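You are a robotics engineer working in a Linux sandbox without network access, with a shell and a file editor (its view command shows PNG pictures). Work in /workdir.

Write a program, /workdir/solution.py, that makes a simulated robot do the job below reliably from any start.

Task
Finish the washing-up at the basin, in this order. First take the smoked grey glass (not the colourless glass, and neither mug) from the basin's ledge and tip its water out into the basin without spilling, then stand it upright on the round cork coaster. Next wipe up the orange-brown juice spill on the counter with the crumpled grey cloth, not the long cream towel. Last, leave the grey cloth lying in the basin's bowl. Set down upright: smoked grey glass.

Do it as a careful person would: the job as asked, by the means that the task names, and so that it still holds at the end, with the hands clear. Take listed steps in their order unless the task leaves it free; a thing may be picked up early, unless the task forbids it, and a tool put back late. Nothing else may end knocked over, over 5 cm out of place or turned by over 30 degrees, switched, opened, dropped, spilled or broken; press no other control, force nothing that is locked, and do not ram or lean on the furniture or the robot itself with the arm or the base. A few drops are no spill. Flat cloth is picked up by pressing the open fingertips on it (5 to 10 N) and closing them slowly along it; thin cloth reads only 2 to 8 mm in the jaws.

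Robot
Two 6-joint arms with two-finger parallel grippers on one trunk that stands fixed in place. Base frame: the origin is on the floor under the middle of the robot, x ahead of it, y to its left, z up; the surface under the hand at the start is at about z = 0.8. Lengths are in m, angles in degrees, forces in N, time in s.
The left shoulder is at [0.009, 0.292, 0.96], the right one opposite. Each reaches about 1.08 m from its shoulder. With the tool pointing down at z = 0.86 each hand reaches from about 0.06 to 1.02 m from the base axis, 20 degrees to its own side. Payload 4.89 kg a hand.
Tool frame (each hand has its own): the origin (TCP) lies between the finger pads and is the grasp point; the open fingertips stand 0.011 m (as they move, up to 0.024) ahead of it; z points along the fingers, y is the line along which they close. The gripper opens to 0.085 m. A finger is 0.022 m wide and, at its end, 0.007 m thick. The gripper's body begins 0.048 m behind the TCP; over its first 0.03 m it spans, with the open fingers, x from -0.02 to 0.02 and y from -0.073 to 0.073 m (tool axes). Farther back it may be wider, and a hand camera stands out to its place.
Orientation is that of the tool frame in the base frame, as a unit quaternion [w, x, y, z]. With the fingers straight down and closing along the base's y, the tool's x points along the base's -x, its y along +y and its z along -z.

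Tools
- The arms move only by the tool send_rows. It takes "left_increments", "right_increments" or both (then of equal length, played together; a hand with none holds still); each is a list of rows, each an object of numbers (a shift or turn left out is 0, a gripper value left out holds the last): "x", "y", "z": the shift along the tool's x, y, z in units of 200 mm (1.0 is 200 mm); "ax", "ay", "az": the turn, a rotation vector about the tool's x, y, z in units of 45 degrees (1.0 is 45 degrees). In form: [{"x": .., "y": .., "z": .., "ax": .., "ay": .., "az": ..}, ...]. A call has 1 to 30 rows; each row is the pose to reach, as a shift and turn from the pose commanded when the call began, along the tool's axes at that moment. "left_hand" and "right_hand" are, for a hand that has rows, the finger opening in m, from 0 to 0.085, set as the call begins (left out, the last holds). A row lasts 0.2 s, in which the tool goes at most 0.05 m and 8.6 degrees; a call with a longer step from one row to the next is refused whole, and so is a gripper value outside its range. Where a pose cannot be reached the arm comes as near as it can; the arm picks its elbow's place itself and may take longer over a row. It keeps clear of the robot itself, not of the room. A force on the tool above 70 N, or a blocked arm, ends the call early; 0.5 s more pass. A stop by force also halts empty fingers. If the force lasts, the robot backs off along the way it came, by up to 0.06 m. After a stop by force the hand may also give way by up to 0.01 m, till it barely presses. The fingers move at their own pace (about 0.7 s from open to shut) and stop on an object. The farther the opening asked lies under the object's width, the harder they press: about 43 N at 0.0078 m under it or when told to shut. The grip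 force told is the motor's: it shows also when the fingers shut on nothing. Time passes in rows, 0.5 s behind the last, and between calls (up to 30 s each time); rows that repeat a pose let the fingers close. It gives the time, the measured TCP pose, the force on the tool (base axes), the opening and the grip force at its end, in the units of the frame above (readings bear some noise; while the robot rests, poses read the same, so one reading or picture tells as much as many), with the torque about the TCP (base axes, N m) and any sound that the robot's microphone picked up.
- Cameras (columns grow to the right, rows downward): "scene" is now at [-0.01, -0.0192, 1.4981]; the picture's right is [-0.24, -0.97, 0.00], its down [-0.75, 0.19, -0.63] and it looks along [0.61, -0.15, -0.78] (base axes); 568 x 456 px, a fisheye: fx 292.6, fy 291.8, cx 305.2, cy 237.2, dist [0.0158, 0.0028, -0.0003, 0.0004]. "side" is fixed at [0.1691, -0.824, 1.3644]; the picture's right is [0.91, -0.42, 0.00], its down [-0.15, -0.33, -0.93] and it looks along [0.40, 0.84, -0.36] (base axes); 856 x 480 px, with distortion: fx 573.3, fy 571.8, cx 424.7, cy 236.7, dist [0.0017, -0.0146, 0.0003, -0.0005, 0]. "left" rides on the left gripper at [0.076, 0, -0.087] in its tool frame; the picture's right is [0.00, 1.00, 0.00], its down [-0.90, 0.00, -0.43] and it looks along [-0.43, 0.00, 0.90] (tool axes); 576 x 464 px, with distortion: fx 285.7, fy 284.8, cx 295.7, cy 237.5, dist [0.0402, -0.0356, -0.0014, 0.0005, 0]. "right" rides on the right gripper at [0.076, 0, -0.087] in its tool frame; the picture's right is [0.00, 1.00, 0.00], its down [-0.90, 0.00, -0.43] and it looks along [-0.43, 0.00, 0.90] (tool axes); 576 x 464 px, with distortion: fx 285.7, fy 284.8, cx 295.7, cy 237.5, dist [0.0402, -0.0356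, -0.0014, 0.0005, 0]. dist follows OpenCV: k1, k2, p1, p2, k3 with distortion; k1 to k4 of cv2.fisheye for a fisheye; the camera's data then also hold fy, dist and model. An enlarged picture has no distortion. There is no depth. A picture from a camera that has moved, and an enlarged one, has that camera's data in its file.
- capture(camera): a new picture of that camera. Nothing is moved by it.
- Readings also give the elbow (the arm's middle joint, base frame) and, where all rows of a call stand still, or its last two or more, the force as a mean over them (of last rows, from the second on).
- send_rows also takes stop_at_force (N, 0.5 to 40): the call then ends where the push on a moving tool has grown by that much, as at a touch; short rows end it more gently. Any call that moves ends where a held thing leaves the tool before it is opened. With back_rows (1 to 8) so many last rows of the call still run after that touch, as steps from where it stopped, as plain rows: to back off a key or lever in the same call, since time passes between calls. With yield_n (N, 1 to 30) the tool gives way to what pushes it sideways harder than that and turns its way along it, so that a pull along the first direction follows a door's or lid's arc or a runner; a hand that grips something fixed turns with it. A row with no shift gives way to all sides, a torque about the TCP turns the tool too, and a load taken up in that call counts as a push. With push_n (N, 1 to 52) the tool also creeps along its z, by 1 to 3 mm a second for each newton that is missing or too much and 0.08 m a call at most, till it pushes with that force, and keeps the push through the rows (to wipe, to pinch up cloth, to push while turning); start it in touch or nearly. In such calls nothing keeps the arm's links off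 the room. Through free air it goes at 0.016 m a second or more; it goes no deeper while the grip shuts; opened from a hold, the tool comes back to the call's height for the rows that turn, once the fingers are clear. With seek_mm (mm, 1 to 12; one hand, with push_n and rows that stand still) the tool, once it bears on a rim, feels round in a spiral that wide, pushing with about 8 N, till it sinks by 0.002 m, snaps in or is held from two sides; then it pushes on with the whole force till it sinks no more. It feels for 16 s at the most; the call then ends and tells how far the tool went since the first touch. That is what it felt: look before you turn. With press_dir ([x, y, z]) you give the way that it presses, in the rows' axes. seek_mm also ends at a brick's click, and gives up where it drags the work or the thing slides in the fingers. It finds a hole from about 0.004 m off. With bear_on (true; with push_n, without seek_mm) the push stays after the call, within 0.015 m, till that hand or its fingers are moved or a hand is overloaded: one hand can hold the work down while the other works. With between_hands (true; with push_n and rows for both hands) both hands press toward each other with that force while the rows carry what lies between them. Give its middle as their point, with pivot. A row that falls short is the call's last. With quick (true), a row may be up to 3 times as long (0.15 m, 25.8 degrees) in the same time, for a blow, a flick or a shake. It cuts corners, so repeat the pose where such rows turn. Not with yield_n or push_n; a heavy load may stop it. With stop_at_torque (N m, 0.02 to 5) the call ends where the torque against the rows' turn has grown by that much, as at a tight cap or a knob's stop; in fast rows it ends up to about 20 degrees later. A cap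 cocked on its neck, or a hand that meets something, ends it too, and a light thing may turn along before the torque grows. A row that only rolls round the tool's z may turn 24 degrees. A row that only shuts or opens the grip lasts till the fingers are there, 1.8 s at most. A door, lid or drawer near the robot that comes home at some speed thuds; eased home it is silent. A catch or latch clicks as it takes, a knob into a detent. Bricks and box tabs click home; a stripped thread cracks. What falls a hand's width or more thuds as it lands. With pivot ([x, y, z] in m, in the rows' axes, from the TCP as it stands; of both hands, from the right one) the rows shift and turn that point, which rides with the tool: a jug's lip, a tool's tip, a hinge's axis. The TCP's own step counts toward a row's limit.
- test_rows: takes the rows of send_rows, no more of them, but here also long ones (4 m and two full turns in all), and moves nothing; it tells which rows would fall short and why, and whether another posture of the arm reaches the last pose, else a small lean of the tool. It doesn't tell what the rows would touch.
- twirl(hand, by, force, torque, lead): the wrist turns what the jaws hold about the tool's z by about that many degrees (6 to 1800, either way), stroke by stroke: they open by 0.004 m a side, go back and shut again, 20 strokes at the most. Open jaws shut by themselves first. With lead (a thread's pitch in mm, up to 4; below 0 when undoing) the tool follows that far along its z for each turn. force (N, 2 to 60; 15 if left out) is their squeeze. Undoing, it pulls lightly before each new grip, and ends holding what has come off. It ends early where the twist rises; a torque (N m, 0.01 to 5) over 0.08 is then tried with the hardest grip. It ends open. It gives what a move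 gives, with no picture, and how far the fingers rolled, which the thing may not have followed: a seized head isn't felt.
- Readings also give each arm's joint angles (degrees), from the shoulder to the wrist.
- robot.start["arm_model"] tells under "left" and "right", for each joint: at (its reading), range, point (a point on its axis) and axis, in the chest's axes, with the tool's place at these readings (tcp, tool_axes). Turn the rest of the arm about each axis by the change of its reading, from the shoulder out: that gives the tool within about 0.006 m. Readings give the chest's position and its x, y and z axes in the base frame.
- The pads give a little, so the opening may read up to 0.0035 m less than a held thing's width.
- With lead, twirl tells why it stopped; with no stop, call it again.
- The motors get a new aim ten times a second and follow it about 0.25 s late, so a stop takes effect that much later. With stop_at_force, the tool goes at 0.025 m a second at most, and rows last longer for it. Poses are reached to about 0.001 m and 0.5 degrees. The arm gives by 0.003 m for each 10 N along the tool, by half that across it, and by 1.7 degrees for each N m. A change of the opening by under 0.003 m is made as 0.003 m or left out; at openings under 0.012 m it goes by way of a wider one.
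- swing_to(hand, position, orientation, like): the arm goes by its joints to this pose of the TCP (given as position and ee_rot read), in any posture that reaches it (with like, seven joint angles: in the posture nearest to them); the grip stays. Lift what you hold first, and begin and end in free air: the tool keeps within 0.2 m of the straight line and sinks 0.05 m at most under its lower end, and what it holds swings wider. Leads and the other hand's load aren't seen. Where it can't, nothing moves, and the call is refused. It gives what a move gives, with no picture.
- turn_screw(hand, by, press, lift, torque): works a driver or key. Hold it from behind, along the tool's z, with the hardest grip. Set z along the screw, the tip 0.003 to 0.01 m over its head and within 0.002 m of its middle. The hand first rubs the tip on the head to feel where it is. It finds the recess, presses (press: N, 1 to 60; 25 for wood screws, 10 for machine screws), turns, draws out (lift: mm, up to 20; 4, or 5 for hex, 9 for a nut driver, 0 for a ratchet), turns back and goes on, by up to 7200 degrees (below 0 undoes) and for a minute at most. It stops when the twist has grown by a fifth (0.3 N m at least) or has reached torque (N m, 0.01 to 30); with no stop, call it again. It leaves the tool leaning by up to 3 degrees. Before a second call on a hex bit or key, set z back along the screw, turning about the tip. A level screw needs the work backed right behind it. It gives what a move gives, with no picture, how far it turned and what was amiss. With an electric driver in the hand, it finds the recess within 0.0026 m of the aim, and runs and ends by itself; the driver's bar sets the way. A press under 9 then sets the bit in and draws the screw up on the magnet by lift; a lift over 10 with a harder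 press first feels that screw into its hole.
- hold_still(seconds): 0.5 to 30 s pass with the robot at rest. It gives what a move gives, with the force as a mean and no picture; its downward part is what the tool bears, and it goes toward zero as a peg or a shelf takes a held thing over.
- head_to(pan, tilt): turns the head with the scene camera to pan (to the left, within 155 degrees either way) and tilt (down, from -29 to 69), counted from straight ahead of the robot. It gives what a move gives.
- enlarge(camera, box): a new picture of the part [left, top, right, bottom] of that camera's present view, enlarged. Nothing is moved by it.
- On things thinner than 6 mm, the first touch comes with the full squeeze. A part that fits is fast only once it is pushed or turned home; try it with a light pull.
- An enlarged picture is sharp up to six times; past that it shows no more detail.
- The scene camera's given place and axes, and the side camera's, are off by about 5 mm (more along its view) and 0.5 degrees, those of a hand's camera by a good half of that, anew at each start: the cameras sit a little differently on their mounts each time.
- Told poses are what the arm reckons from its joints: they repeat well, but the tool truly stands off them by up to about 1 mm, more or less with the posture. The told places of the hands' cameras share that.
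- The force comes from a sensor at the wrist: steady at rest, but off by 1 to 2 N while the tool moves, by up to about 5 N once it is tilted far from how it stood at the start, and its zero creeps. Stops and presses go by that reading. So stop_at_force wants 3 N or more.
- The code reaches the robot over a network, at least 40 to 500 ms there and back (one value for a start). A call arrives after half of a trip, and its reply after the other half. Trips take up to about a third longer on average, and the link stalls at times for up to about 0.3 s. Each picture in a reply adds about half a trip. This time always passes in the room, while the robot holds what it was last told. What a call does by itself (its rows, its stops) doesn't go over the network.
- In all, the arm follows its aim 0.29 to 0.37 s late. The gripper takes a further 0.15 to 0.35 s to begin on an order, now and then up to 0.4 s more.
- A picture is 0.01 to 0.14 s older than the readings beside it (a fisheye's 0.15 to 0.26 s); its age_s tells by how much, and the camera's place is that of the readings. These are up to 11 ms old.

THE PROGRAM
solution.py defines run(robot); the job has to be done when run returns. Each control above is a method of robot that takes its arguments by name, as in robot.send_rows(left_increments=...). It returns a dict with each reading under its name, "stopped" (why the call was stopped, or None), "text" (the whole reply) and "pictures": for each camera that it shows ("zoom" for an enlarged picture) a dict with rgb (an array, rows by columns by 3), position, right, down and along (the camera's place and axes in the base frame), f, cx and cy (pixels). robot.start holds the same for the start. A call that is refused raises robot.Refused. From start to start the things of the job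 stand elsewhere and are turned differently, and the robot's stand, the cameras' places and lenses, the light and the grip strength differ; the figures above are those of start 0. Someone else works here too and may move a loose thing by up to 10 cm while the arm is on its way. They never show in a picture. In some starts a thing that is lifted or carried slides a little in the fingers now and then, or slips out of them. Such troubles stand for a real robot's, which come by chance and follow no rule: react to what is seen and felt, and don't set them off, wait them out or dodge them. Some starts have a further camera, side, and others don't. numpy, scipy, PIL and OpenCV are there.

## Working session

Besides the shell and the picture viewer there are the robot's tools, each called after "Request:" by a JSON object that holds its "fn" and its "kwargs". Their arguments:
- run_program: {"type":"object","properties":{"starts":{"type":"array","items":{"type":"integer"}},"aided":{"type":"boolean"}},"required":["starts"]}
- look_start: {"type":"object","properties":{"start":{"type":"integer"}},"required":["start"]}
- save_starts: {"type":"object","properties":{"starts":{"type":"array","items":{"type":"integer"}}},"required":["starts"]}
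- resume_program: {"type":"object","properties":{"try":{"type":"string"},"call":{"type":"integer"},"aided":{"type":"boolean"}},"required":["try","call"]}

Start 0 reads:
t: 0.0
left_position: [0.3542, 0.1581, 1.2962]
left_ee_rot: [0.0, 0.0, 1.0, 0.0]
left_force: [0.0, 0.0, 0.0]
left_torque: [0.0, 0.0, 0.0]
left_finger_gap: 0.0852
left_grip_force: 0.3
left_joint angles: [21.8, -11.8, 0.0, 77.4, 65.6, 90.0, 21.8]
left_elbow: [-0.0229, 0.4461, 1.376]
right_position: [0.5188, -0.2122, 1.1992]
right_ee_rot: [-0.001, 0.0, 1.0, 0.0]
right_force: [0.0, 0.0, 0.0]
right_torque: [0.0, 0.0, 0.0]
right_finger_gap: 0.0852
right_grip_force: 0.1
right_joint angles: [8.9, -0.3, 0.0, 82.0, 81.7, 90.0, 9.0]
right_elbow: [0.0569, -0.4131, 1.3851]
chest position: [0.0001, 0.0, 0.96]
chest axes: [[1.0, -0.0002, 0.0], [0.0002, 1.0, 0.0], [0.0, 0.0, 1.0]]
head pan, tilt: [-14.2, 51.0]
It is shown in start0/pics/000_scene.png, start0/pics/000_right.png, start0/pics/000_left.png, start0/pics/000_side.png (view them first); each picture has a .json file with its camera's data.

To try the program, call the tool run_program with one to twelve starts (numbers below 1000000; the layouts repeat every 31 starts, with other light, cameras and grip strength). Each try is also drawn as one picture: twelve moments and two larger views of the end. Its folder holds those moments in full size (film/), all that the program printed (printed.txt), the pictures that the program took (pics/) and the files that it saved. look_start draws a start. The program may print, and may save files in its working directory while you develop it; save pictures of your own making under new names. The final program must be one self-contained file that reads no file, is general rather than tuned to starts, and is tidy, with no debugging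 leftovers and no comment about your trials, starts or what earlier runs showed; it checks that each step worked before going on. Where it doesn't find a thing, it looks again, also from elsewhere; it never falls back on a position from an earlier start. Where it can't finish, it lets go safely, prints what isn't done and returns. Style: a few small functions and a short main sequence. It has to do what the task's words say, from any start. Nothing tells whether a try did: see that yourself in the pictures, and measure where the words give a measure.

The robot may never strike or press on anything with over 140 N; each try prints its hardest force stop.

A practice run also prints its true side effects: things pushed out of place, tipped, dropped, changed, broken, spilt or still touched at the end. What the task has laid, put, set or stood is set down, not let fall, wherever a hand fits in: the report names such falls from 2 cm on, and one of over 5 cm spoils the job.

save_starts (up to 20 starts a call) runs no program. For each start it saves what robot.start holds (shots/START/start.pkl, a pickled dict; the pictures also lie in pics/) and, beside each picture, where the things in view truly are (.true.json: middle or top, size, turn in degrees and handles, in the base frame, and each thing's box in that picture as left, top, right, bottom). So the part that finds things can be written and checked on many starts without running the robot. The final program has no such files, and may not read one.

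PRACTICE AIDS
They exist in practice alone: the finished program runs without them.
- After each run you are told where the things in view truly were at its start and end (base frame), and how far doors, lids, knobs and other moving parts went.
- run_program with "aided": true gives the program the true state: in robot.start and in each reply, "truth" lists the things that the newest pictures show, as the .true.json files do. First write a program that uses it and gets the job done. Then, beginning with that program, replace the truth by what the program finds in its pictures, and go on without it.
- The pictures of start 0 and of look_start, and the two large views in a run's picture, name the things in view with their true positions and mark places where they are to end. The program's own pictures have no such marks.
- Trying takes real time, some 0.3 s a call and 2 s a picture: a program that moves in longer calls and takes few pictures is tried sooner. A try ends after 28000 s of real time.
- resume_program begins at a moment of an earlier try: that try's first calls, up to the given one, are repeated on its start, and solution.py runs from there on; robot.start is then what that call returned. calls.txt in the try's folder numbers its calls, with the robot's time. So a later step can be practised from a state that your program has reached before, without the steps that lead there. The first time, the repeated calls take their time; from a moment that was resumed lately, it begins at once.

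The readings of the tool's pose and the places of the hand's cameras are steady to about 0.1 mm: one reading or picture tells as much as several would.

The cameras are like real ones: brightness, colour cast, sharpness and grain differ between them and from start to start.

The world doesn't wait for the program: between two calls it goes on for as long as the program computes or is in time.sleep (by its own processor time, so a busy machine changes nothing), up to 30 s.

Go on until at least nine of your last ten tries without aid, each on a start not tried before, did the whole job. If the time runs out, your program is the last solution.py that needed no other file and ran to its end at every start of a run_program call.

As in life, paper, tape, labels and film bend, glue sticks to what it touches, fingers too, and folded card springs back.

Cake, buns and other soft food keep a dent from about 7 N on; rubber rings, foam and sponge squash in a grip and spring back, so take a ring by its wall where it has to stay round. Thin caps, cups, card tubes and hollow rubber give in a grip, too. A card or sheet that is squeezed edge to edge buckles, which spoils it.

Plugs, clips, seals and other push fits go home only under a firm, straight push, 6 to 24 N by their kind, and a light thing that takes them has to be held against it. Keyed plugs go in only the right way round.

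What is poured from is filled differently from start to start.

```bash
cd /workdir; ls -laR . | head -50; for f in start0/pics/*.json; do echo $f; cat $f; echo; done; nproc; python3 -c "import cv2, scipy, numpy; print(cv2.__version__, scipy.__version__, numpy.__version__)"; pip list 2>/dev/null
```

```text
.:
total 16
drwxr-xr-x  4 agent agent 4096 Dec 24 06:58 .
drwxr-xr-x 22 root  root  4096 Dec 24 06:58 ..
drwxr-xr-x  2 agent agent 4096 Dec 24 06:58 pics
drwxr-xr-x  3 agent agent 4096 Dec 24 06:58 start0

./pics:
total 8
drwxr-xr-x 2 agent agent 4096 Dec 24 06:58 .
drwxr-xr-x 4 agent agent 4096 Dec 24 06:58 ..

./start0:
total 12
drwxr-xr-x 3 agent agent 4096 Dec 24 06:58 .
drwxr-xr-x 4 agent agent 4096 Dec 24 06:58 ..
drwxr-xr-x 2 agent agent 4096 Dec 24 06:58 pics

./start0/pics:
total 1576
drwxr-xr-x 2 agent agent   4096 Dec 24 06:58 .
drwxr-xr-x 3 agent agent   4096 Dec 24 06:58 ..
-rw-r--r-- 1 agent agent    274 Jan  1  1970 000_left.json
-rw-r--r-- 1 agent agent 393503 Jan  1  1970 000_left.png
-rw-r--r-- 1 agent agent    272 Jan  1  1970 000_right.json
-rw-r--r-- 1 agent agent 319322 Jan  1  1970 000_right.png
-rw-r--r-- 1 agent agent    274 Jan  1  1970 000_scene.json
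-rw-r--r-- 1 agent agent 340945 Jan  1  1970 000_scene.png
-rw-r--r-- 1 agent agent    276 Jan  1  1970 000_side.json
-rw-r--r-- 1 agent agent 524469 Jan  1  1970 000_side.png
start0/pics/000_left.json
{"position": [0.2786, 0.1576, 1.3827], "right": [0.0003, 1.0, 0.0011], "down": [0.9022, -0.0008, 0.4313], "along": [0.4313, 0.0008, -0.9022], "f": 285.7, "cx": 295.7, "cy": 237.5, "fy": 284.8, "dist": [0.0402, -0.0356, -0.0014, 0.0005, 0], "model": "radial", "age_s": 0.086}
start0/pics/000_right.json
{"position": [0.4426, -0.212, 1.2865], "right": [0.0009, 1.0, 0.0005], "down": [0.9028, -0.0011, 0.4301], "along": [0.4301, -0.0, -0.9028], "f": 285.7, "cx": 295.7, "cy": 237.5, "fy": 284.8, "dist": [0.0402, -0.0356, -0.0014, 0.0005, 0], "model": "radial", "age_s": 0.088}
start0/pics/000_scene.json
{"position": [-0.01, -0.0192, 1.4981], "right": [-0.2449, -0.9696, 0.0], "down": [-0.7533, 0.1903, -0.6295], "along": [0.6103, -0.1542, -0.777], "f": 292.6, "cx": 305.2, "cy": 237.2, "fy": 291.8, "dist": [0.0158, 0.0028, -0.0003, 0.0004], "model": "fisheye", "age_s": 0.222}
start0/pics/000_side.json
{"position": [0.1691, -0.824, 1.3644], "right": [0.9056, -0.4241, 0.0], "down": [-0.1538, -0.3284, -0.9319], "along": [0.3953, 0.844, -0.3626], "f": 573.3, "cx": 424.7, "cy": 236.7, "fy": 571.8, "dist": [0.0017, -0.0146, 0.0003, -0.0005, 0], "model": "radial", "age_s": 0.078}
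2
4.12.0 1.16.1 2.3.5
```

View /workdir/start0/pics/000_scene.png

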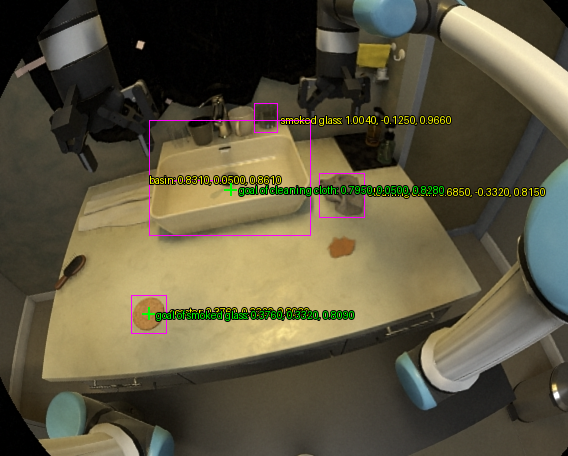

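View /workdir/start0/pics/000_side.png

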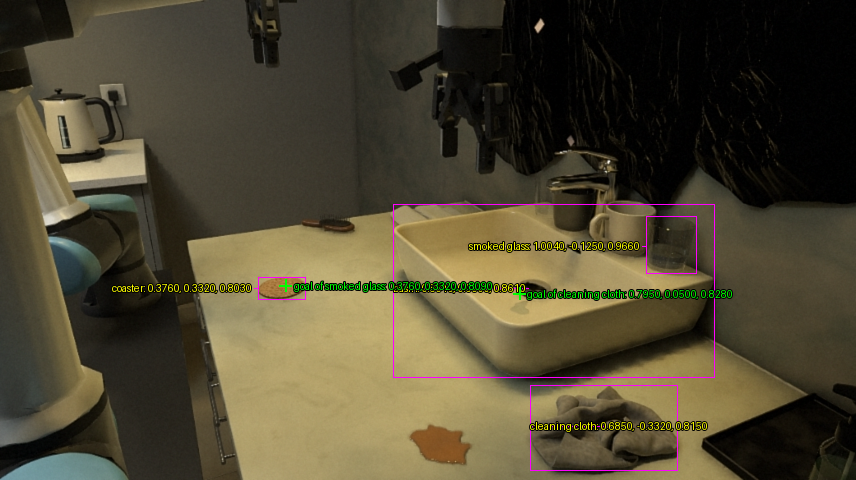

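View /workdir/start0/pics/000_left.png

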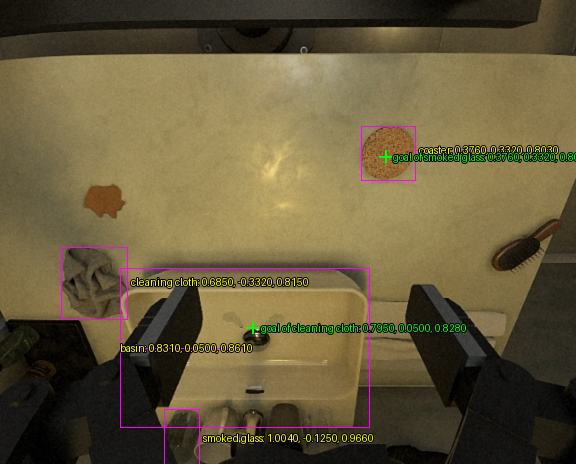

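View /workdir/start0/pics/000_right.png

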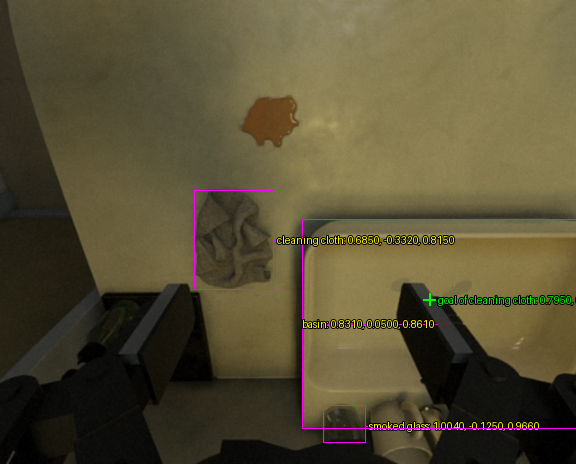

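Request:
{"fn": "save_starts", "kwargs": {"starts": [0,1,2,3,4,5,6,7,8,9,10,11,12,13,14,15,16,17,18,19]}}

```text
shots/0: start.pkl, pics/000_scene.true.json, pics/000_right.true.json, pics/000_left.true.json, pics/000_side.true.json
shots/1: start.pkl, pics/000_scene.true.json, pics/000_right.true.json, pics/000_left.true.json, pics/000_side.true.json
shots/2: start.pkl, pics/000_scene.true.json, pics/000_right.true.json, pics/000_left.true.json, pics/000_side.true.json
shots/3: start.pkl, pics/000_scene.true.json, pics/000_right.true.json, pics/000_left.true.json, pics/000_side.true.json
shots/4: start.pkl, pics/000_scene.true.json, pics/000_right.true.json, pics/000_left.true.json, pics/000_side.true.json
shots/5: start.pkl, pics/000_scene.true.json, pics/000_right.true.json, pics/000_left.true.json, pics/000_side.true.json
shots/6: start.pkl, pics/000_scene.true.json, pics/000_right.true.json, pics/000_left.true.json, pics/000_side.true.json
shots/7: start.pkl, pics/000_scene.true.json, pics/000_right.true.json, pics/000_left.true.json, pics/000_side.true.json
shots/8: start.pkl, pics/000_scene.true.json, pics/000_right.true.json, pics/000_left.true.json, pics/000_side.true.json
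shots/9: start.pkl, pics/000_scene.true.json, pics/000_right.true.json, pics/000_left.true.json, pics/000_side.true.json
shots/10: start.pkl, pics/000_scene.true.json, pics/000_right.true.json, pics/000_left.true.json, pics/000_side.true.json
shots/11: start.pkl, pics/000_scene.true.json, pics/000_right.true.json, pics/000_left.true.json, pics/000_side.true.json
shots/12: start.pkl, pics/000_scene.true.json, pics/000_right.true.json, pics/000_left.true.json, pics/000_side.true.json
shots/13: start.pkl, pics/000_scene.true.json, pics/000_right.true.json, pics/000_left.true.json, pics/000_side.true.json
shots/14: start.pkl, pics/000_scene.true.json, pics/000_right.true.json, pics/000_left.true.json, pics/000_side.true.json
shots/15: start.pkl, pics/000_scene.true.json, pics/000_right.true.json, pics/000_left.true.json, pics/000_side.true.json
shots/16: start.pkl, pics/000_scene.true.json, pics/000_right.true.json, pics/000_left.true.json, pics/000_side.true.json
shots/17: start.pkl, pics/000_scene.true.json, pics/000_right.true.json, pics/000_left.true.json, pics/000_side.true.json
shots/18: start.pkl, pics/000_scene.true.json, pics/000_right.true.json, pics/000_left.true.json, pics/000_side.true.json
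shots/19: start.pkl, pics/000_scene.true.json, pics/000_right.true.json, pics/000_left.true.json, pics/000_side.true.json
```

```bash
cd /workdir; ls -R shots/0 shots/1; cat shots/0/pics/000_scene.true.json; python3 -c "
import pickle
d=pickle.load(open('shots/0/start.pkl','rb'))
for k,v in d.items():
    if k=='pictures':
        for c,p in v.items(): print(c,{a:(b if a!='rgb' else b.shape) for a,b in p.items()})
    else: print(k,repr(v))
"
```

```text
shots/0:
pics
start.pkl

shots/0/pics:
000_left.json
000_left.png
000_left.true.json
000_right.json
000_right.png
000_right.true.json
000_scene.json
000_scene.png
000_scene.true.json
000_side.json
000_side.png
000_side.true.json

shots/1:
pics
start.pkl

shots/1/pics:
000_left.json
000_left.png
000_left.true.json
000_right.json
000_right.png
000_right.true.json
000_scene.json
000_scene.png
000_scene.true.json
000_side.json
000_side.png
000_side.true.json
{"time_s": 0.0, "things": [{"name": "smoked glass", "centre": [1.004, -0.125, 0.966], "size": [0.08, 0.078, 0.087], "yaw": -90.0, "tilt": 0, "foot_top_z": [0.922, 1.009], "box": [254, 103, 277, 132]}, {"name": "basin", "centre": [0.831, 0.05, 0.861], "size": [0.5, 0.434, 0.122], "yaw": -90.0, "tilt": 0, "foot_top_z": [0.8, 0.922], "box": [149, 120, 310, 235]}, {"name": "coaster", "centre": [0.376, 0.332, 0.803], "size": [0.1, 0.1, 0.006], "yaw": 151.0, "tilt": 0, "foot_top_z": [0.8, 0.806], "box": [131, 295, 166, 333]}, {"name": "cleaning cloth", "centre": [0.685, -0.332, 0.815], "corners": [[0.758, -0.264, 0.817], [0.599, -0.288, 0.804], [0.583, -0.357, 0.813], [0.758, -0.401, 0.805]], "top_z": 0.843, "own_corners": [[0.628, -0.324, 0.822], [0.712, -0.346, 0.834], [0.745, -0.263, 0.804], [0.665, -0.257, 0.813]], "lies_open": 0.41, "box": [319, 173, 364, 217]}, {"name":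 "basin bowl", "top": [0.795, 0.05, 0.828], "size": [0.36, 0.15], "yaw": -90.0}]}stopped None
text 't: 0.0\nleft_position: [0.3542, 0.1581, 1.2962]\nleft_ee_rot: [0.0, 0.0, 1.0, 0.0]\nleft_force: [0.0, 0.0, 0.0]\nleft_torque: [0.0, 0.0, 0.0]\nleft_finger_gap: 0.0852\nleft_grip_force: 0.3\nleft_joint angles: [21.8, -11.8, 0.0, 77.4, 65.6, 90.0, 21.8]\nleft_elbow: [-0.0229, 0.4461, 1.376]\nright_position: [0.5188, -0.2122, 1.1992]\nright_ee_rot: [-0.001, 0.0, 1.0, 0.0]\nright_force: [0.0, 0.0, 0.0]\nright_torque: [0.0, 0.0, 0.0]\nright_finger_gap: 0.0852\nright_grip_force: 0.1\nright_joint angles: [8.9, -0.3, 0.0, 82.0, 81.7, 90.0, 9.0]\nright_elbow: [0.0569, -0.4131, 1.3851]\nchest position: [0.0001, 0.0, 0.96]\nchest axes: [[1.0, -0.0002, 0.0], [0.0002, 1.0, 0.0], [0.0, 0.0, 1.0]]\nhead pan, tilt: [-14.2, 51.0]'
t 0.0
left_position [0.3542, 0.1581, 1.2962]
left_ee_rot [0.0, 0.0, 1.0, 0.0]
left_force [0.0, 0.0, 0.0]
left_torque [0.0, 0.0, 0.0]
left_finger_gap 0.0852
left_grip_force 0.3
left_joint angles [21.8, -11.8, 0.0, 77.4, 65.6, 90.0, 21.8]
left_elbow [-0.0229, 0.4461, 1.376]
right_position [0.5188, -0.2122, 1.1992]
right_ee_rot [-0.001, 0.0, 1.0, 0.0]
right_force [0.0, 0.0, 0.0]
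right_torque [0.0, 0.0, 0.0]
right_finger_gap 0.0852
right_grip_force 0.1
right_joint angles [8.9, -0.3, 0.0, 82.0, 81.7, 90.0, 9.0]
right_elbow [0.0569, -0.4131, 1.3851]
chest position [0.0001, 0.0, 0.96]
chest axes [[1.0, -0.0002, 0.0], [0.0002, 1.0, 0.0], [0.0, 0.0, 1.0]]
head pan, tilt [-14.2, 51.0]
scene {'position': array([-0.01  , -0.0192,  1.4981]), 'right': array([-0.2449, -0.9696,  0.    ]), 'down': array([-0.7533,  0.1903, -0.6295]), 'along': array([ 0.6103, -0.1542, -0.777 ]), 'f': 292.6, 'cx': 305.2, 'cy': 237.2, 'fy': 291.8, 'dist': array([ 0.0158,  0.0028, -0.0003,  0.0004]), 'model': 'fisheye', 'age_s': 0.222, 'rgb': (456, 568, 3)}
right {'position': array([ 0.4426, -0.212 ,  1.2865]), 'right': array([9.e-04, 1.e+00, 5.e-04]), 'down': array([ 0.9028, -0.0011,  0.4301]), 'along': array([ 0.4301, -0.    , -0.9028]), 'f': 285.7, 'cx': 295.7, 'cy': 237.5, 'fy': 284.8, 'dist': array([ 0.0402, -0.0356, -0.0014,  0.0005,  0.    ]), 'model': 'radial', 'age_s': 0.088, 'rgb': (464, 576, 3)}
left {'position': array([0.2786, 0.1576, 1.3827]), 'right': array([3.0e-04, 1.0e+00, 1.1e-03]), 'down': array([ 9.022e-01, -8.000e-04,  4.313e-01]), 'along': array([ 4.313e-01,  8.000e-04, -9.022e-01]), 'f': 285.7, 'cx': 295.7, 'cy': 237.5, 'fy': 284.8, 'dist': array([ 0.0402, -0.0356, -0.0014,  0.0005,  0.    ]), 'model': 'radial', 'age_s': 0.086, 'rgb': (464, 576, 3)}
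side {'position': array([ 0.1691, -0.824 ,  1.3644]), 'right': array([ 0.9056, -0.4241,  0.    ]), 'down': array([-0.1538, -0.3284, -0.9319]), 'along': array([ 0.3953,  0.844 , -0.3626]), 'f': 573.3, 'cx': 424.7, 'cy': 236.7, 'fy': 571.8, 'dist': array([ 0.0017, -0.0146,  0.0003, -0.0005,  0.    ]), 'model': 'radial', 'age_s': 0.078, 'rgb': (480, 856, 3)}
arm_model {'left': {'at': [21.78, -11.76, 0.0, 77.35, 65.62, 90.01, 21.78], 'range': [[-170.0, 170.0], [-95.0, 112.0], [0.0, 0.0], [2.0, 164.0], [-66.0, 273.0], [-170.0, 170.0], [-175.0, 175.0]], 'point': [[0.06, 0.42, 0.0], [0.0088, 0.2918, 0.0], [0.0088, 0.2918, 0.0], [-0.023, 0.4456, 0.4161], [0.3085, 0.3132, 0.578], [0.2613, 0.1952, 0.578], [0.3542, 0.1581, 0.4781]], 'axis': [[0.0, 0.0, -1.0], [0.371, 0.9286, 0.0], [0.0, 0.0, 0.0], [0.371, 0.9286, 0.0], [-0.371, -0.9286, 0.0], [0.9286, -0.371, 0.0004], [-0.0004, 0.0, 1.0]], 'slides': [False, False, False, False, False, False, False], 'tcp': [0.3543, 0.1581, 0.336], 'tool_axes': [[-1.0, -0.0001, -0.0004], [-0.0001, 1.0, 0.0], [0.0004, 0.0, -1.0]]}, 'right': {'at': [8.94, -0.28, 0.0, 82.0, 81.67, 90.01, 8.96], 'range': [[-170.0, 170.0], [-95.0, 112.0], [0.0, 0.0], [2.0, 164.0], [-66.0, 273.0], [-170.0, 170.0], [-175.0, 175.0]], 'point': [[0.06, -0.42, 0.0], [0.0386, -0.2837, 0.0], [0.0386, -0.2837, 0.0], [0.0569, -0.4134, 0.425], [0.4401, -0.3531, 0.4814], [0.4203, -0.2277, 0.4814], [0.519, -0.2122, 0.3814]], 'axis': [[0.0, 0.0, 1.0], [-0.1554, 0.9878, 0.0], [0.0, 0.0, 0.0], [-0.1554, 0.9878, 0.0], [0.1554, -0.9878, 0.0], [-0.9878, -0.1554, 0.0009], [-0.0009, -0.0003, -1.0]], 'slides': [False, False, False, False, False, False, False], 'tcp': [0.5189, -0.2122, 0.2393], 'tool_axes': [[-1.0, 0.0002, 0.0009], [0.0002, 1.0, -0.0003], [-0.0009, -0.0003, -1.0]]}}
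```

Request:
{"fn": "save_starts", "kwargs": {"starts": [20,21,22,23,24,25,26,27,28,29,30]}}

```text
shots/20: start.pkl, pics/000_scene.true.json, pics/000_right.true.json, pics/000_left.true.json, pics/000_side.true.json
shots/21: start.pkl, pics/000_scene.true.json, pics/000_right.true.json, pics/000_left.true.json, pics/000_side.true.json
shots/22: start.pkl, pics/000_scene.true.json, pics/000_right.true.json, pics/000_left.true.json, pics/000_side.true.json
shots/23: start.pkl, pics/000_scene.true.json, pics/000_right.true.json, pics/000_left.true.json, pics/000_side.true.json
shots/24: start.pkl, pics/000_scene.true.json, pics/000_right.true.json, pics/000_left.true.json, pics/000_side.true.json
shots/25: start.pkl, pics/000_scene.true.json, pics/000_right.true.json, pics/000_left.true.json, pics/000_side.true.json
shots/26: start.pkl, pics/000_scene.true.json, pics/000_right.true.json, pics/000_left.true.json, pics/000_side.true.json
shots/27: start.pkl, pics/000_scene.true.json, pics/000_right.true.json, pics/000_left.true.json, pics/000_side.true.json
shots/28: start.pkl, pics/000_scene.true.json, pics/000_right.true.json, pics/000_left.true.json, pics/000_side.true.json
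shots/29: start.pkl, pics/000_scene.true.json, pics/000_right.true.json, pics/000_left.true.json, pics/000_side.true.json
shots/30: start.pkl, pics/000_scene.true.json, pics/000_right.true.json, pics/000_left.true.json, pics/000_side.true.json
```

```bash
cd /workdir; cat > tab.py <<'E'
import json,pickle,glob,os
for s in range(31):
    d=pickle.load(open(f'shots/{s}/start.pkl','rb'))
    T={}
    for f in glob.glob(f'shots/{s}/pics/*.true.json'):
        for t in json.load(open(f))['things']: T[t['name']]=t
    g=T['smoked glass'];b=T['basin']
    print(s,'G',g['centre'],g['size'],'B',b['centre'],b['size'],b['yaw'],b['foot_top_z'],'C',T['coaster']['centre'],T['coaster']['size'][0],'CL',T['cleaning cloth']['centre'],T['cleaning cloth']['top_z'],'bowl',T['basin bowl']['top'],T['basin bowl']['size'],list(d['pictures']), [k for k in T if k not in('smoked glass','basin','coaster','cleaning cloth','basin bowl')])
for s in range(31):
    d=pickle.load(open(f'shots/{s}/start.pkl','rb'))
    print(s,d['left_position'],d['left_ee_rot'],d['right_position'],d['right_ee_rot'],d['chest position'],d['head pan, tilt'],d['pictures']['scene']['position'],d['pictures']['scene']['f'],d['pictures']['left']['f'],d['pictures']['left']['rgb'].shape,d['pictures']['scene']['rgb'].shape)
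E
python3 tab.py
python3 -c "
import pickle,numpy as np
from PIL import Image
for k in range(0,31,6):
    ims=[pickle.load(open(f'shots/{s}/start.pkl','rb'))['pictures']['scene']['rgb'] for s in range(k,min(k+6,31))]
    W=Image.new('RGB',(568*3,456*2))
    for i,im in enumerate(ims): W.paste(Image.fromarray(im),(568*(i%3),456*(i//3)))
    W.save(f'pics/m{k}.png')
"
```

```text
0 G [1.004, -0.125, 0.966] [0.08, 0.078, 0.087] B [0.831, 0.05, 0.861] [0.5, 0.434, 0.122] -90.0 [0.8, 0.922] C [0.376, 0.332, 0.803] 0.1 CL [0.685, -0.332, 0.815] 0.843 bowl [0.795, 0.05, 0.828] [0.36, 0.15] ['scene', 'right', 'left', 'side'] []
1 G [1.004, -0.025, 0.966] [0.08, 0.078, 0.087] B [0.831, 0.15, 0.861] [0.5, 0.434, 0.122] -90.0 [0.8, 0.922] C [0.279, 0.306, 0.803] 0.1 CL [0.685, -0.232, 0.815] 0.843 bowl [0.795, 0.15, 0.828] [0.36, 0.15] ['scene', 'right', 'left', 'side'] []
2 G [1.004, -0.025, 0.966] [0.08, 0.078, 0.087] B [0.831, 0.15, 0.861] [0.5, 0.434, 0.122] -90.0 [0.8, 0.922] C [0.336, 0.166, 0.803] 0.1 CL [0.685, -0.232, 0.815] 0.843 bowl [0.795, 0.15, 0.828] [0.36, 0.15] ['scene', 'right', 'left', 'side'] []
3 G [1.004, -0.025, 0.966] [0.08, 0.078, 0.087] B [0.831, 0.15, 0.861] [0.5, 0.434, 0.122] -90.0 [0.8, 0.922] C [0.446, 0.182, 0.803] 0.1 CL [0.685, -0.232, 0.815] 0.843 bowl [0.795, 0.15, 0.828] [0.36, 0.15] ['scene', 'right', 'left', 'side'] []
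4 G [0.997, -0.115, 0.966] [0.08, 0.078, 0.087] B [0.831, 0.1, 0.861] [0.5, 0.434, 0.122] -90.0 [0.8, 0.922] C [0.335, 0.181, 0.803] 0.1 CL [0.685, -0.282, 0.815] 0.843 bowl [0.795, 0.1, 0.828] [0.36, 0.15] ['scene', 'right', 'left', 'side'] []
5 G [0.999, -0.055, 0.966] [0.08, 0.078, 0.087] B [0.831, 0.15, 0.861] [0.5, 0.434, 0.122] -90.0 [0.8, 0.922] C [0.272, 0.21, 0.803] 0.1 CL [0.685, -0.232, 0.815] 0.843 bowl [0.795, 0.15, 0.828] [0.36, 0.15] ['scene', 'right', 'left', 'side'] []
6 G [1.004, -0.025, 0.966] [0.08, 0.078, 0.087] B [0.831, 0.15, 0.861] [0.5, 0.434, 0.122] -90.0 [0.8, 0.922] C [0.383, 0.194, 0.803] 0.1 CL [0.685, -0.232, 0.815] 0.843 bowl [0.795, 0.15, 0.828] [0.36, 0.15] ['scene', 'right', 'left', 'side'] []
7 G [1.004, -0.075, 0.966] [0.08, 0.078, 0.087] B [0.831, 0.1, 0.861] [0.5, 0.434, 0.122] -90.0 [0.8, 0.922] C [0.413, 0.366, 0.803] 0.1 CL [0.685, -0.282, 0.815] 0.843 bowl [0.795, 0.1, 0.828] [0.36, 0.15] ['scene', 'right', 'left', 'side'] []
8 G [1.004, -0.025, 0.966] [0.08, 0.078, 0.087] B [0.831, 0.15, 0.861] [0.5, 0.434, 0.122] -90.0 [0.8, 0.922] C [0.413, 0.268, 0.803] 0.1 CL [0.685, -0.232, 0.815] 0.843 bowl [0.795, 0.15, 0.828] [0.36, 0.15] ['scene', 'right', 'left', 'side'] []
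9 G [0.983, -0.008, 0.966] [0.08, 0.078, 0.087] B [0.831, 0.2, 0.861] [0.5, 0.434, 0.122] -90.0 [0.8, 0.922] C [0.308, 0.352, 0.803] 0.1 CL [0.685, -0.182, 0.815] 0.843 bowl [0.795, 0.2, 0.828] [0.36, 0.15] ['scene', 'right', 'left', 'side'] []
10 G [1.004, -0.025, 0.966] [0.08, 0.078, 0.087] B [0.831, 0.15, 0.861] [0.5, 0.434, 0.122] -90.0 [0.8, 0.922] C [0.424, 0.151, 0.803] 0.1 CL [0.685, -0.232, 0.815] 0.843 bowl [0.795, 0.15, 0.828] [0.36, 0.15] ['scene', 'right', 'left', 'side'] []
11 G [0.978, -0.062, 0.966] [0.08, 0.078, 0.087] B [0.831, 0.15, 0.861] [0.5, 0.434, 0.122] -90.0 [0.8, 0.922] C [0.353, 0.111, 0.803] 0.1 CL [0.685, -0.232, 0.815] 0.843 bowl [0.795, 0.15, 0.828] [0.36, 0.15] ['scene', 'right', 'left', 'side'] []
12 G [0.985, -0.097, 0.966] [0.08, 0.078, 0.087] B [0.831, 0.1, 0.861] [0.5, 0.434, 0.122] -90.0 [0.8, 0.922] C [0.441, 0.369, 0.803] 0.1 CL [0.685, -0.282, 0.815] 0.843 bowl [0.795, 0.1, 0.828] [0.36, 0.15] ['scene', 'right', 'left', 'side'] []
13 G [1.004, -0.025, 0.966] [0.08, 0.078, 0.087] B [0.831, 0.15, 0.861] [0.5, 0.434, 0.122] -90.0 [0.8, 0.922] C [0.457, 0.037, 0.803] 0.1 CL [0.685, -0.232, 0.815] 0.843 bowl [0.795, 0.15, 0.828] [0.36, 0.15] ['scene', 'right', 'left', 'side'] []
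14 G [0.965, -0.07, 0.966] [0.08, 0.078, 0.087] B [0.831, 0.15, 0.861] [0.5, 0.434, 0.122] -90.0 [0.8, 0.922] C [0.352, 0.364, 0.803] 0.1 CL [0.685, -0.232, 0.815] 0.843 bowl [0.795, 0.15, 0.828] [0.36, 0.15] ['scene', 'right', 'left', 'side'] []
15 G [0.985, -0.052, 0.966] [0.08, 0.078, 0.087] B [0.831, 0.15, 0.861] [0.5, 0.434, 0.122] -90.0 [0.8, 0.922] C [0.478, 0.219, 0.803] 0.1 CL [0.685, -0.232, 0.815] 0.843 bowl [0.795, 0.15, 0.828] [0.36, 0.15] ['scene', 'right', 'left', 'side'] []
16 G [1.004, -0.025, 0.966] [0.08, 0.078, 0.087] B [0.831, 0.15, 0.861] [0.5, 0.434, 0.122] -90.0 [0.8, 0.922] C [0.326, 0.491, 0.803] 0.1 CL [0.685, -0.232, 0.815] 0.843 bowl [0.795, 0.15, 0.828] [0.36, 0.15] ['scene', 'right', 'left', 'side'] []
17 G [0.996, -0.008, 0.966] [0.08, 0.078, 0.087] B [0.831, 0.2, 0.861] [0.5, 0.434, 0.122] -90.0 [0.8, 0.922] C [0.344, 0.086, 0.803] 0.1 CL [0.685, -0.182, 0.815] 0.843 bowl [0.795, 0.2, 0.828] [0.36, 0.15] ['scene', 'right', 'left', 'side'] []
18 G [1.004, 0.025, 0.966] [0.08, 0.078, 0.087] B [0.831, 0.2, 0.861] [0.5, 0.434, 0.122] -90.0 [0.8, 0.922] C [0.385, 0.125, 0.803] 0.1 CL [0.685, -0.182, 0.815] 0.843 bowl [0.795, 0.2, 0.828] [0.36, 0.15] ['scene', 'right', 'left', 'side'] ['dish soap pump']
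19 G [1.004, -0.025, 0.966] [0.08, 0.078, 0.087] B [0.831, 0.15, 0.861] [0.5, 0.434, 0.122] -90.0 [0.8, 0.922] C [0.437, 0.294, 0.803] 0.1 CL [0.685, -0.232, 0.815] 0.843 bowl [0.795, 0.15, 0.828] [0.36, 0.15] ['scene', 'right', 'left', 'side'] []
20 G [1.004, -0.075, 0.966] [0.08, 0.078, 0.087] B [0.831, 0.1, 0.861] [0.5, 0.434, 0.122] -90.0 [0.8, 0.922] C [0.399, 0.247, 0.803] 0.1 CL [0.685, -0.282, 0.815] 0.843 bowl [0.795, 0.1, 0.828] [0.36, 0.15] ['scene', 'right', 'left', 'side'] []
21 G [1.004, -0.075, 0.966] [0.08, 0.078, 0.087] B [0.831, 0.1, 0.861] [0.5, 0.434, 0.122] -90.0 [0.8, 0.922] C [0.472, 0.336, 0.803] 0.1 CL [0.685, -0.282, 0.815] 0.843 bowl [0.795, 0.1, 0.828] [0.36, 0.15] ['scene', 'right', 'left', 'side'] []
22 G [1.004, -0.025, 0.966] [0.08, 0.078, 0.087] B [0.831, 0.15, 0.861] [0.5, 0.434, 0.122] -90.0 [0.8, 0.922] C [0.432, 0.115, 0.803] 0.1 CL [0.685, -0.232, 0.815] 0.843 bowl [0.795, 0.15, 0.828] [0.36, 0.15] ['scene', 'right', 'left', 'side'] []
23 G [0.973, -0.064, 0.966] [0.08, 0.078, 0.087] B [0.831, 0.15, 0.861] [0.5, 0.434, 0.122] -90.0 [0.8, 0.922] C [0.411, 0.233, 0.803] 0.1 CL [0.685, -0.232, 0.815] 0.843 bowl [0.795, 0.15, 0.828] [0.36, 0.15] ['scene', 'right', 'left', 'side'] ['tap lever']
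24 G [1.004, -0.025, 0.966] [0.08, 0.078, 0.087] B [0.831, 0.15, 0.861] [0.5, 0.434, 0.122] -90.0 [0.8, 0.922] C [0.395, 0.117, 0.803] 0.1 CL [0.685, -0.232, 0.815] 0.843 bowl [0.795, 0.15, 0.828] [0.36, 0.15] ['scene', 'right', 'left', 'side'] []
25 G [0.99, -0.067, 0.966] [0.08, 0.078, 0.087] B [0.831, 0.15, 0.861] [0.5, 0.434, 0.122] -90.0 [0.8, 0.922] C [0.366, 0.346, 0.803] 0.1 CL [0.685, -0.232, 0.815] 0.843 bowl [0.795, 0.15, 0.828] [0.36, 0.15] ['scene', 'right', 'left', 'side'] []
26 G [1.026, -0.096, 0.966] [0.08, 0.078, 0.087] B [0.881, 0.1, 0.861] [0.5, 0.434, 0.122] -90.0 [0.8, 0.922] C [0.508, 0.395, 0.803] 0.1 CL [0.735, -0.282, 0.815] 0.843 bowl [0.845, 0.1, 0.828] [0.36, 0.15] ['scene', 'right', 'left', 'side'] []
27 G [1.004, 0.025, 0.966] [0.08, 0.078, 0.087] B [0.831, 0.2, 0.861] [0.5, 0.434, 0.122] -90.0 [0.8, 0.922] C [0.338, 0.339, 0.803] 0.1 CL [0.685, -0.182, 0.815] 0.843 bowl [0.795, 0.2, 0.828] [0.36, 0.15] ['scene', 'right', 'left', 'side'] []
28 G [0.975, -0.055, 0.966] [0.08, 0.078, 0.087] B [0.831, 0.15, 0.861] [0.5, 0.434, 0.122] -90.0 [0.8, 0.922] C [0.431, 0.376, 0.803] 0.1 CL [0.685, -0.232, 0.815] 0.843 bowl [0.795, 0.15, 0.828] [0.36, 0.15] ['scene', 'right', 'left', 'side'] []
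29 G [0.976, -0.059, 0.966] [0.08, 0.078, 0.087] B [0.831, 0.15, 0.861] [0.5, 0.434, 0.122] -90.0 [0.8, 0.922] C [0.413, 0.192, 0.803] 0.1 CL [0.685, -0.232, 0.815] 0.843 bowl [0.795, 0.15, 0.828] [0.36, 0.15] ['scene', 'right', 'left', 'side'] []
30 G [1.004, 0.025, 0.966] [0.08, 0.078, 0.087] B [0.831, 0.2, 0.861] [0.5, 0.434, 0.122] -90.0 [0.8, 0.922] C [0.35, 0.127, 0.803] 0.1 CL [0.685, -0.182, 0.815] 0.843 bowl [0.795, 0.2, 0.828] [0.36, 0.15] ['scene', 'right', 'left', 'side'] []
0 [0.3542, 0.1581, 1.2962] [0.0, 0.0, 1.0, 0.0] [0.5188, -0.2122, 1.1992] [-0.001, 0.0, 1.0, 0.0] [0.0001, 0.0, 0.96] [-14.2, 51.0] [-0.01   -0.0192  1.4981] 292.6 285.7 (464, 576, 3) (456, 568, 3)
1 [0.347, 0.1737, 1.3003] [0.0, 0.0, 1.0, 0.0] [0.3487, -0.1694, 1.293] [0.001, 0.0, 1.0, 0.001] [-0.0001, -0.0, 0.9599] [24.1, 49.1] [-0.0128  0.0327  1.5006] 292.6 285.7 (464, 576, 3) (456, 568, 3)
2 [0.3668, 0.1272, 1.2811] [0.0, 0.0, 1.0, 0.0] [0.3699, -0.1164, 1.2603] [0.0, 0.0, 1.0, 0.0] [0.0001, 0.0, 0.9599] [-9.7, 36.7] [ 0.0026 -0.0151  1.5191] 292.6 285.7 (464, 576, 3) (456, 568, 3)
3 [0.3429, 0.1819, 1.2984] [0.0, 0.0, 1.0, 0.0] [0.4988, -0.2553, 1.1976] [0.0, 0.0, 1.0, 0.0] [0.0001, -0.0, 0.96] [-1.6, 48.4] [-0.0052 -0.0023  1.5017] 292.6 285.7 (464, 576, 3) (456, 568, 3)
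4 [0.4577, 0.1246, 1.211] [0.0, 0.0, 1.0, 0.0] [0.4422, -0.1714, 1.2551] [0.001, 0.0, 1.0, -0.001] [0.0, -0.0002, 0.96] [-6.0, 50.2] [-0.0073 -0.0083  1.4991] 292.6 285.7 (464, 576, 3) (456, 568, 3)
5 [0.4238, 0.2128, 1.2462] [0.0, 0.0, 1.0, 0.0] [0.3671, -0.1263, 1.2664] [0.0, 0.0, 1.0, 0.0] [-0.0001, 0.0, 0.9602] [-6.8, 62.6] [-0.0212 -0.0078  1.4835] 292.6 285.7 (464, 576, 3) (456, 568, 3)
6 [0.4442, 0.1638, 1.2458] [0.0, 0.001, 1.0, 0.0] [0.3505, -0.167, 1.2799] [0.0, 0.0, 1.0, 0.001] [0.0, 0.0001, 0.9601] [-16.0, 44.3] [-0.0049 -0.0233  1.5075] 292.6 285.7 (464, 576, 3) (456, 568, 3)
7 [0.4244, 0.2123, 1.2782] [0.0, 0.0, 1.0, 0.0] [0.5288, -0.2722, 1.2257] [0.001, 0.001, 1.0, 0.0] [0.0001, -0.0, 0.9601] [19.2, 59.8] [-0.0212  0.0226  1.4867] 292.6 285.7 (464, 576, 3) (456, 568, 3)
8 [0.3561, 0.1531, 1.2886] [0.0, 0.0, 1.0, 0.0] [0.4507, -0.1469, 1.2337] [-0.001, 0.0, 1.0, 0.0] [-0.0001, -0.0, 0.96] [-14.7, 52.3] [-0.0115 -0.0196  1.4963] 292.6 285.7 (464, 576, 3) (456, 568, 3)
9 [0.3532, 0.161, 1.2793] [0.001, 0.0, 1.0, -0.001] [0.4433, -0.168, 1.2365] [0.0, 0.0, 1.0, 0.0] [0.0002, 0.0, 0.9601] [28.1, 35.1] [-0.0058  0.0428  1.5217] 292.6 285.7 (464, 576, 3) (456, 568, 3)
10 [0.4424, 0.1702, 1.2359] [0.0, 0.0, 1.0, -0.001] [0.3677, -0.1225, 1.279] [0.0, 0.0, 1.0, 0.0] [-0.0003, -0.0001, 0.96] [-15.0, 29.7] [ 0.0045 -0.0242  1.5304] 292.6 285.7 (464, 576, 3) (456, 568, 3)
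11 [0.3708, 0.1152, 1.2591] [0.0, 0.0, 1.0, 0.0] [0.4352, -0.1893, 1.2317] [0.001, 0.0, 1.0, 0.0] [0.0, 0.0002, 0.9601] [0.6, 55.1] [-1.2000e-02  7.0000e-04  1.4927e+00] 292.6 285.7 (464, 576, 3) (456, 568, 3)
12 [0.5093, 0.234, 1.1941] [0.0, 0.0, 1.0, 0.0] [0.4351, -0.189, 1.2659] [0.0, 0.0, 1.0, 0.0] [-0.0001, -0.0001, 0.9601] [8.3, 53.4] [-0.011   0.011   1.4948] 292.6 285.7 (464, 576, 3) (456, 568, 3)
13 [0.4456, 0.1626, 1.2106] [0.0, 0.0, 1.0, 0.0] [0.344, -0.179, 1.2908] [0.0, 0.0, 1.0, 0.001] [-0.0001, 0.0, 0.96] [18.6, 44.7] [-0.0064  0.0268  1.507 ] 292.6 285.7 (464, 576, 3) (456, 568, 3)
14 [0.5212, 0.2063, 1.2056] [-0.002, 0.0, 1.0, -0.003] [0.4341, -0.1905, 1.2562] [0.0, 0.0, 1.0, 0.0] [0.0, 0.0001, 0.9601] [8.1, 32.8] [0.0052 0.0129 1.5253] 292.6 285.7 (464, 576, 3) (456, 568, 3)
15 [0.4283, 0.2039, 1.247] [0.001, 0.0, 1.0, 0.0] [0.3501, -0.1671, 1.2797] [0.0, 0.0, 1.0, 0.001] [-0.0001, -0.0001, 0.9599] [23.1, 24.6] [0.0018 0.0375 1.5387] 292.6 285.7 (464, 576, 3) (456, 568, 3)
16 [0.4779, 0.2938, 1.2503] [0.0, 0.0, 1.0, -0.001] [0.3584, -0.1475, 1.2862] [0.0, 0.0, 1.0, 0.002] [0.0, 0.0003, 0.96] [0.0, 41.8] [4.0000e-04 1.0000e-04 1.5112e+00] 292.6 285.7 (464, 576, 3) (456, 568, 3)
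17 [0.4465, 0.1621, 1.2113] [-0.001, -0.002, 1.0, -0.001] [0.3577, -0.1504, 1.2934] [-0.001, 0.001, 1.0, 0.002] [-0.0001, -0.0001, 0.9599] [25.3, 54.8] [-0.0188  0.0318  1.4929] 292.6 285.7 (464, 576, 3) (456, 568, 3)
18 [0.4877, 0.2765, 1.2316] [0.0, 0.001, 1.0, 0.0] [0.5193, -0.2102, 1.2099] [0.0, 0.0, 1.0, 0.0] [-0.0, -0.0, 0.96] [-13.5, 62.2] [-0.0221 -0.0153  1.484 ] 292.6 285.7 (464, 576, 3) (456, 568, 3)
19 [0.5214, 0.2069, 1.1924] [-0.001, 0.001, 1.0, 0.002] [0.3688, -0.1206, 1.2953] [0.0, 0.0, 1.0, 0.0] [-0.0001, -0.0, 0.9601] [-11.3, 29.8] [ 0.0057 -0.0183  1.5302] 292.6 285.7 (464, 576, 3) (456, 568, 3)
20 [0.4382, 0.1818, 1.2316] [0.0, 0.0, 1.0, 0.0] [0.4299, -0.2, 1.2423] [0.001, 0.0, 1.0, 0.0] [-0.0001, -0.0001, 0.96] [5.3, 35.0] [0.0046 0.0084 1.5218] 292.6 285.7 (464, 576, 3) (456, 568, 3)
21 [0.4385, 0.1801, 1.2385] [0.0, 0.0, 1.0, 0.0] [0.5021, -0.2492, 1.2287] [0.0, 0.0, 1.0, 0.0] [-0.0, -0.0001, 0.9598] [11.9, 37.5] [1.5000e-03 1.8500e-02 1.5179e+00] 292.6 285.7 (464, 576, 3) (456, 568, 3)
22 [0.3613, 0.1428, 1.2671] [0.0, -0.003, 1.0, -0.001] [0.3607, -0.1429, 1.2881] [0.0, 0.001, 1.0, 0.002] [-0.0001, -0.0002, 0.9599] [-7.0, 52.9] [-0.0102 -0.0094  1.4955] 292.6 285.7 (464, 576, 3) (456, 568, 3)
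23 [0.5521, 0.2512, 1.1997] [0.0, 0.0, 1.0, 0.0] [0.4187, -0.2221, 1.2575] [0.0, 0.0, 1.0, 0.0] [-0.0001, 0.0, 0.96] [25.4, 57.5] [-0.0216  0.0306  1.4896] 292.6 285.7 (464, 576, 3) (456, 568, 3)
24 [0.4492, 0.1531, 1.2335] [0.0, 0.0, 1.0, 0.0] [0.3402, -0.1876, 1.2939] [0.001, 0.003, 1.0, 0.003] [0.0, -0.0, 0.96] [10.9, 60.0] [-0.0189  0.013   1.4865] 292.6 285.7 (464, 576, 3) (456, 568, 3)
25 [0.408, 0.2416, 1.2771] [0.0, 0.0, 1.0, 0.0] [0.3702, -0.1164, 1.2771] [0.0, 0.0, 1.0, 0.0] [0.0002, -0.0001, 0.96] [-12.8, 41.5] [-1.5000e-03 -1.9100e-02  1.5116e+00] 292.6 285.7 (464, 576, 3) (456, 568, 3)
26 [0.352, 0.1632, 1.2887] [0.0, 0.0, 1.0, 0.0] [0.4257, -0.2095, 1.2606] [0.0, 0.001, 1.0, -0.001] [0.0, -0.0, 0.9599] [11.9, 22.6] [0.008  0.0198 1.5422] 292.6 285.7 (464, 576, 3) (456, 568, 3)
27 [0.4676, 0.3102, 1.2273] [0.0, -0.001, 1.0, -0.001] [0.3705, -0.1151, 1.2635] [0.0, 0.0, 1.0, 0.0] [-0.0, -0.0001, 0.96] [23.8, 37.4] [-0.0041  0.0361  1.518 ] 292.6 285.7 (464, 576, 3) (456, 568, 3)
28 [0.4066, 0.2439, 1.2903] [0.0, 0.001, 1.0, 0.0] [0.4515, -0.1461, 1.2284] [-0.001, 0.001, 1.0, 0.0] [-0.0002, 0.0001, 0.9601] [5.6, 33.0] [0.0057 0.009  1.5251] 292.6 285.7 (464, 576, 3) (456, 568, 3)
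29 [0.5009, 0.2518, 1.2337] [-0.001, 0.0, 1.0, 0.001] [0.4303, -0.1978, 1.2577] [0.0, 0.001, 1.0, 0.0] [0.0, 0.0001, 0.96] [-9.2, 50.5] [-0.0082 -0.0126  1.4987] 292.6 285.7 (464, 576, 3) (456, 568, 3)
30 [0.498, 0.2573, 1.2219] [0.0, 0.0, 1.0, 0.0] [0.4362, -0.1852, 1.2478] [0.001, -0.001, 1.0, 0.001] [-0.0, 0.0001, 0.96] [29.8, 45.7] [-0.0138  0.0413  1.5055] 292.6 285.7 (464, 576, 3) (456, 568, 3)
```

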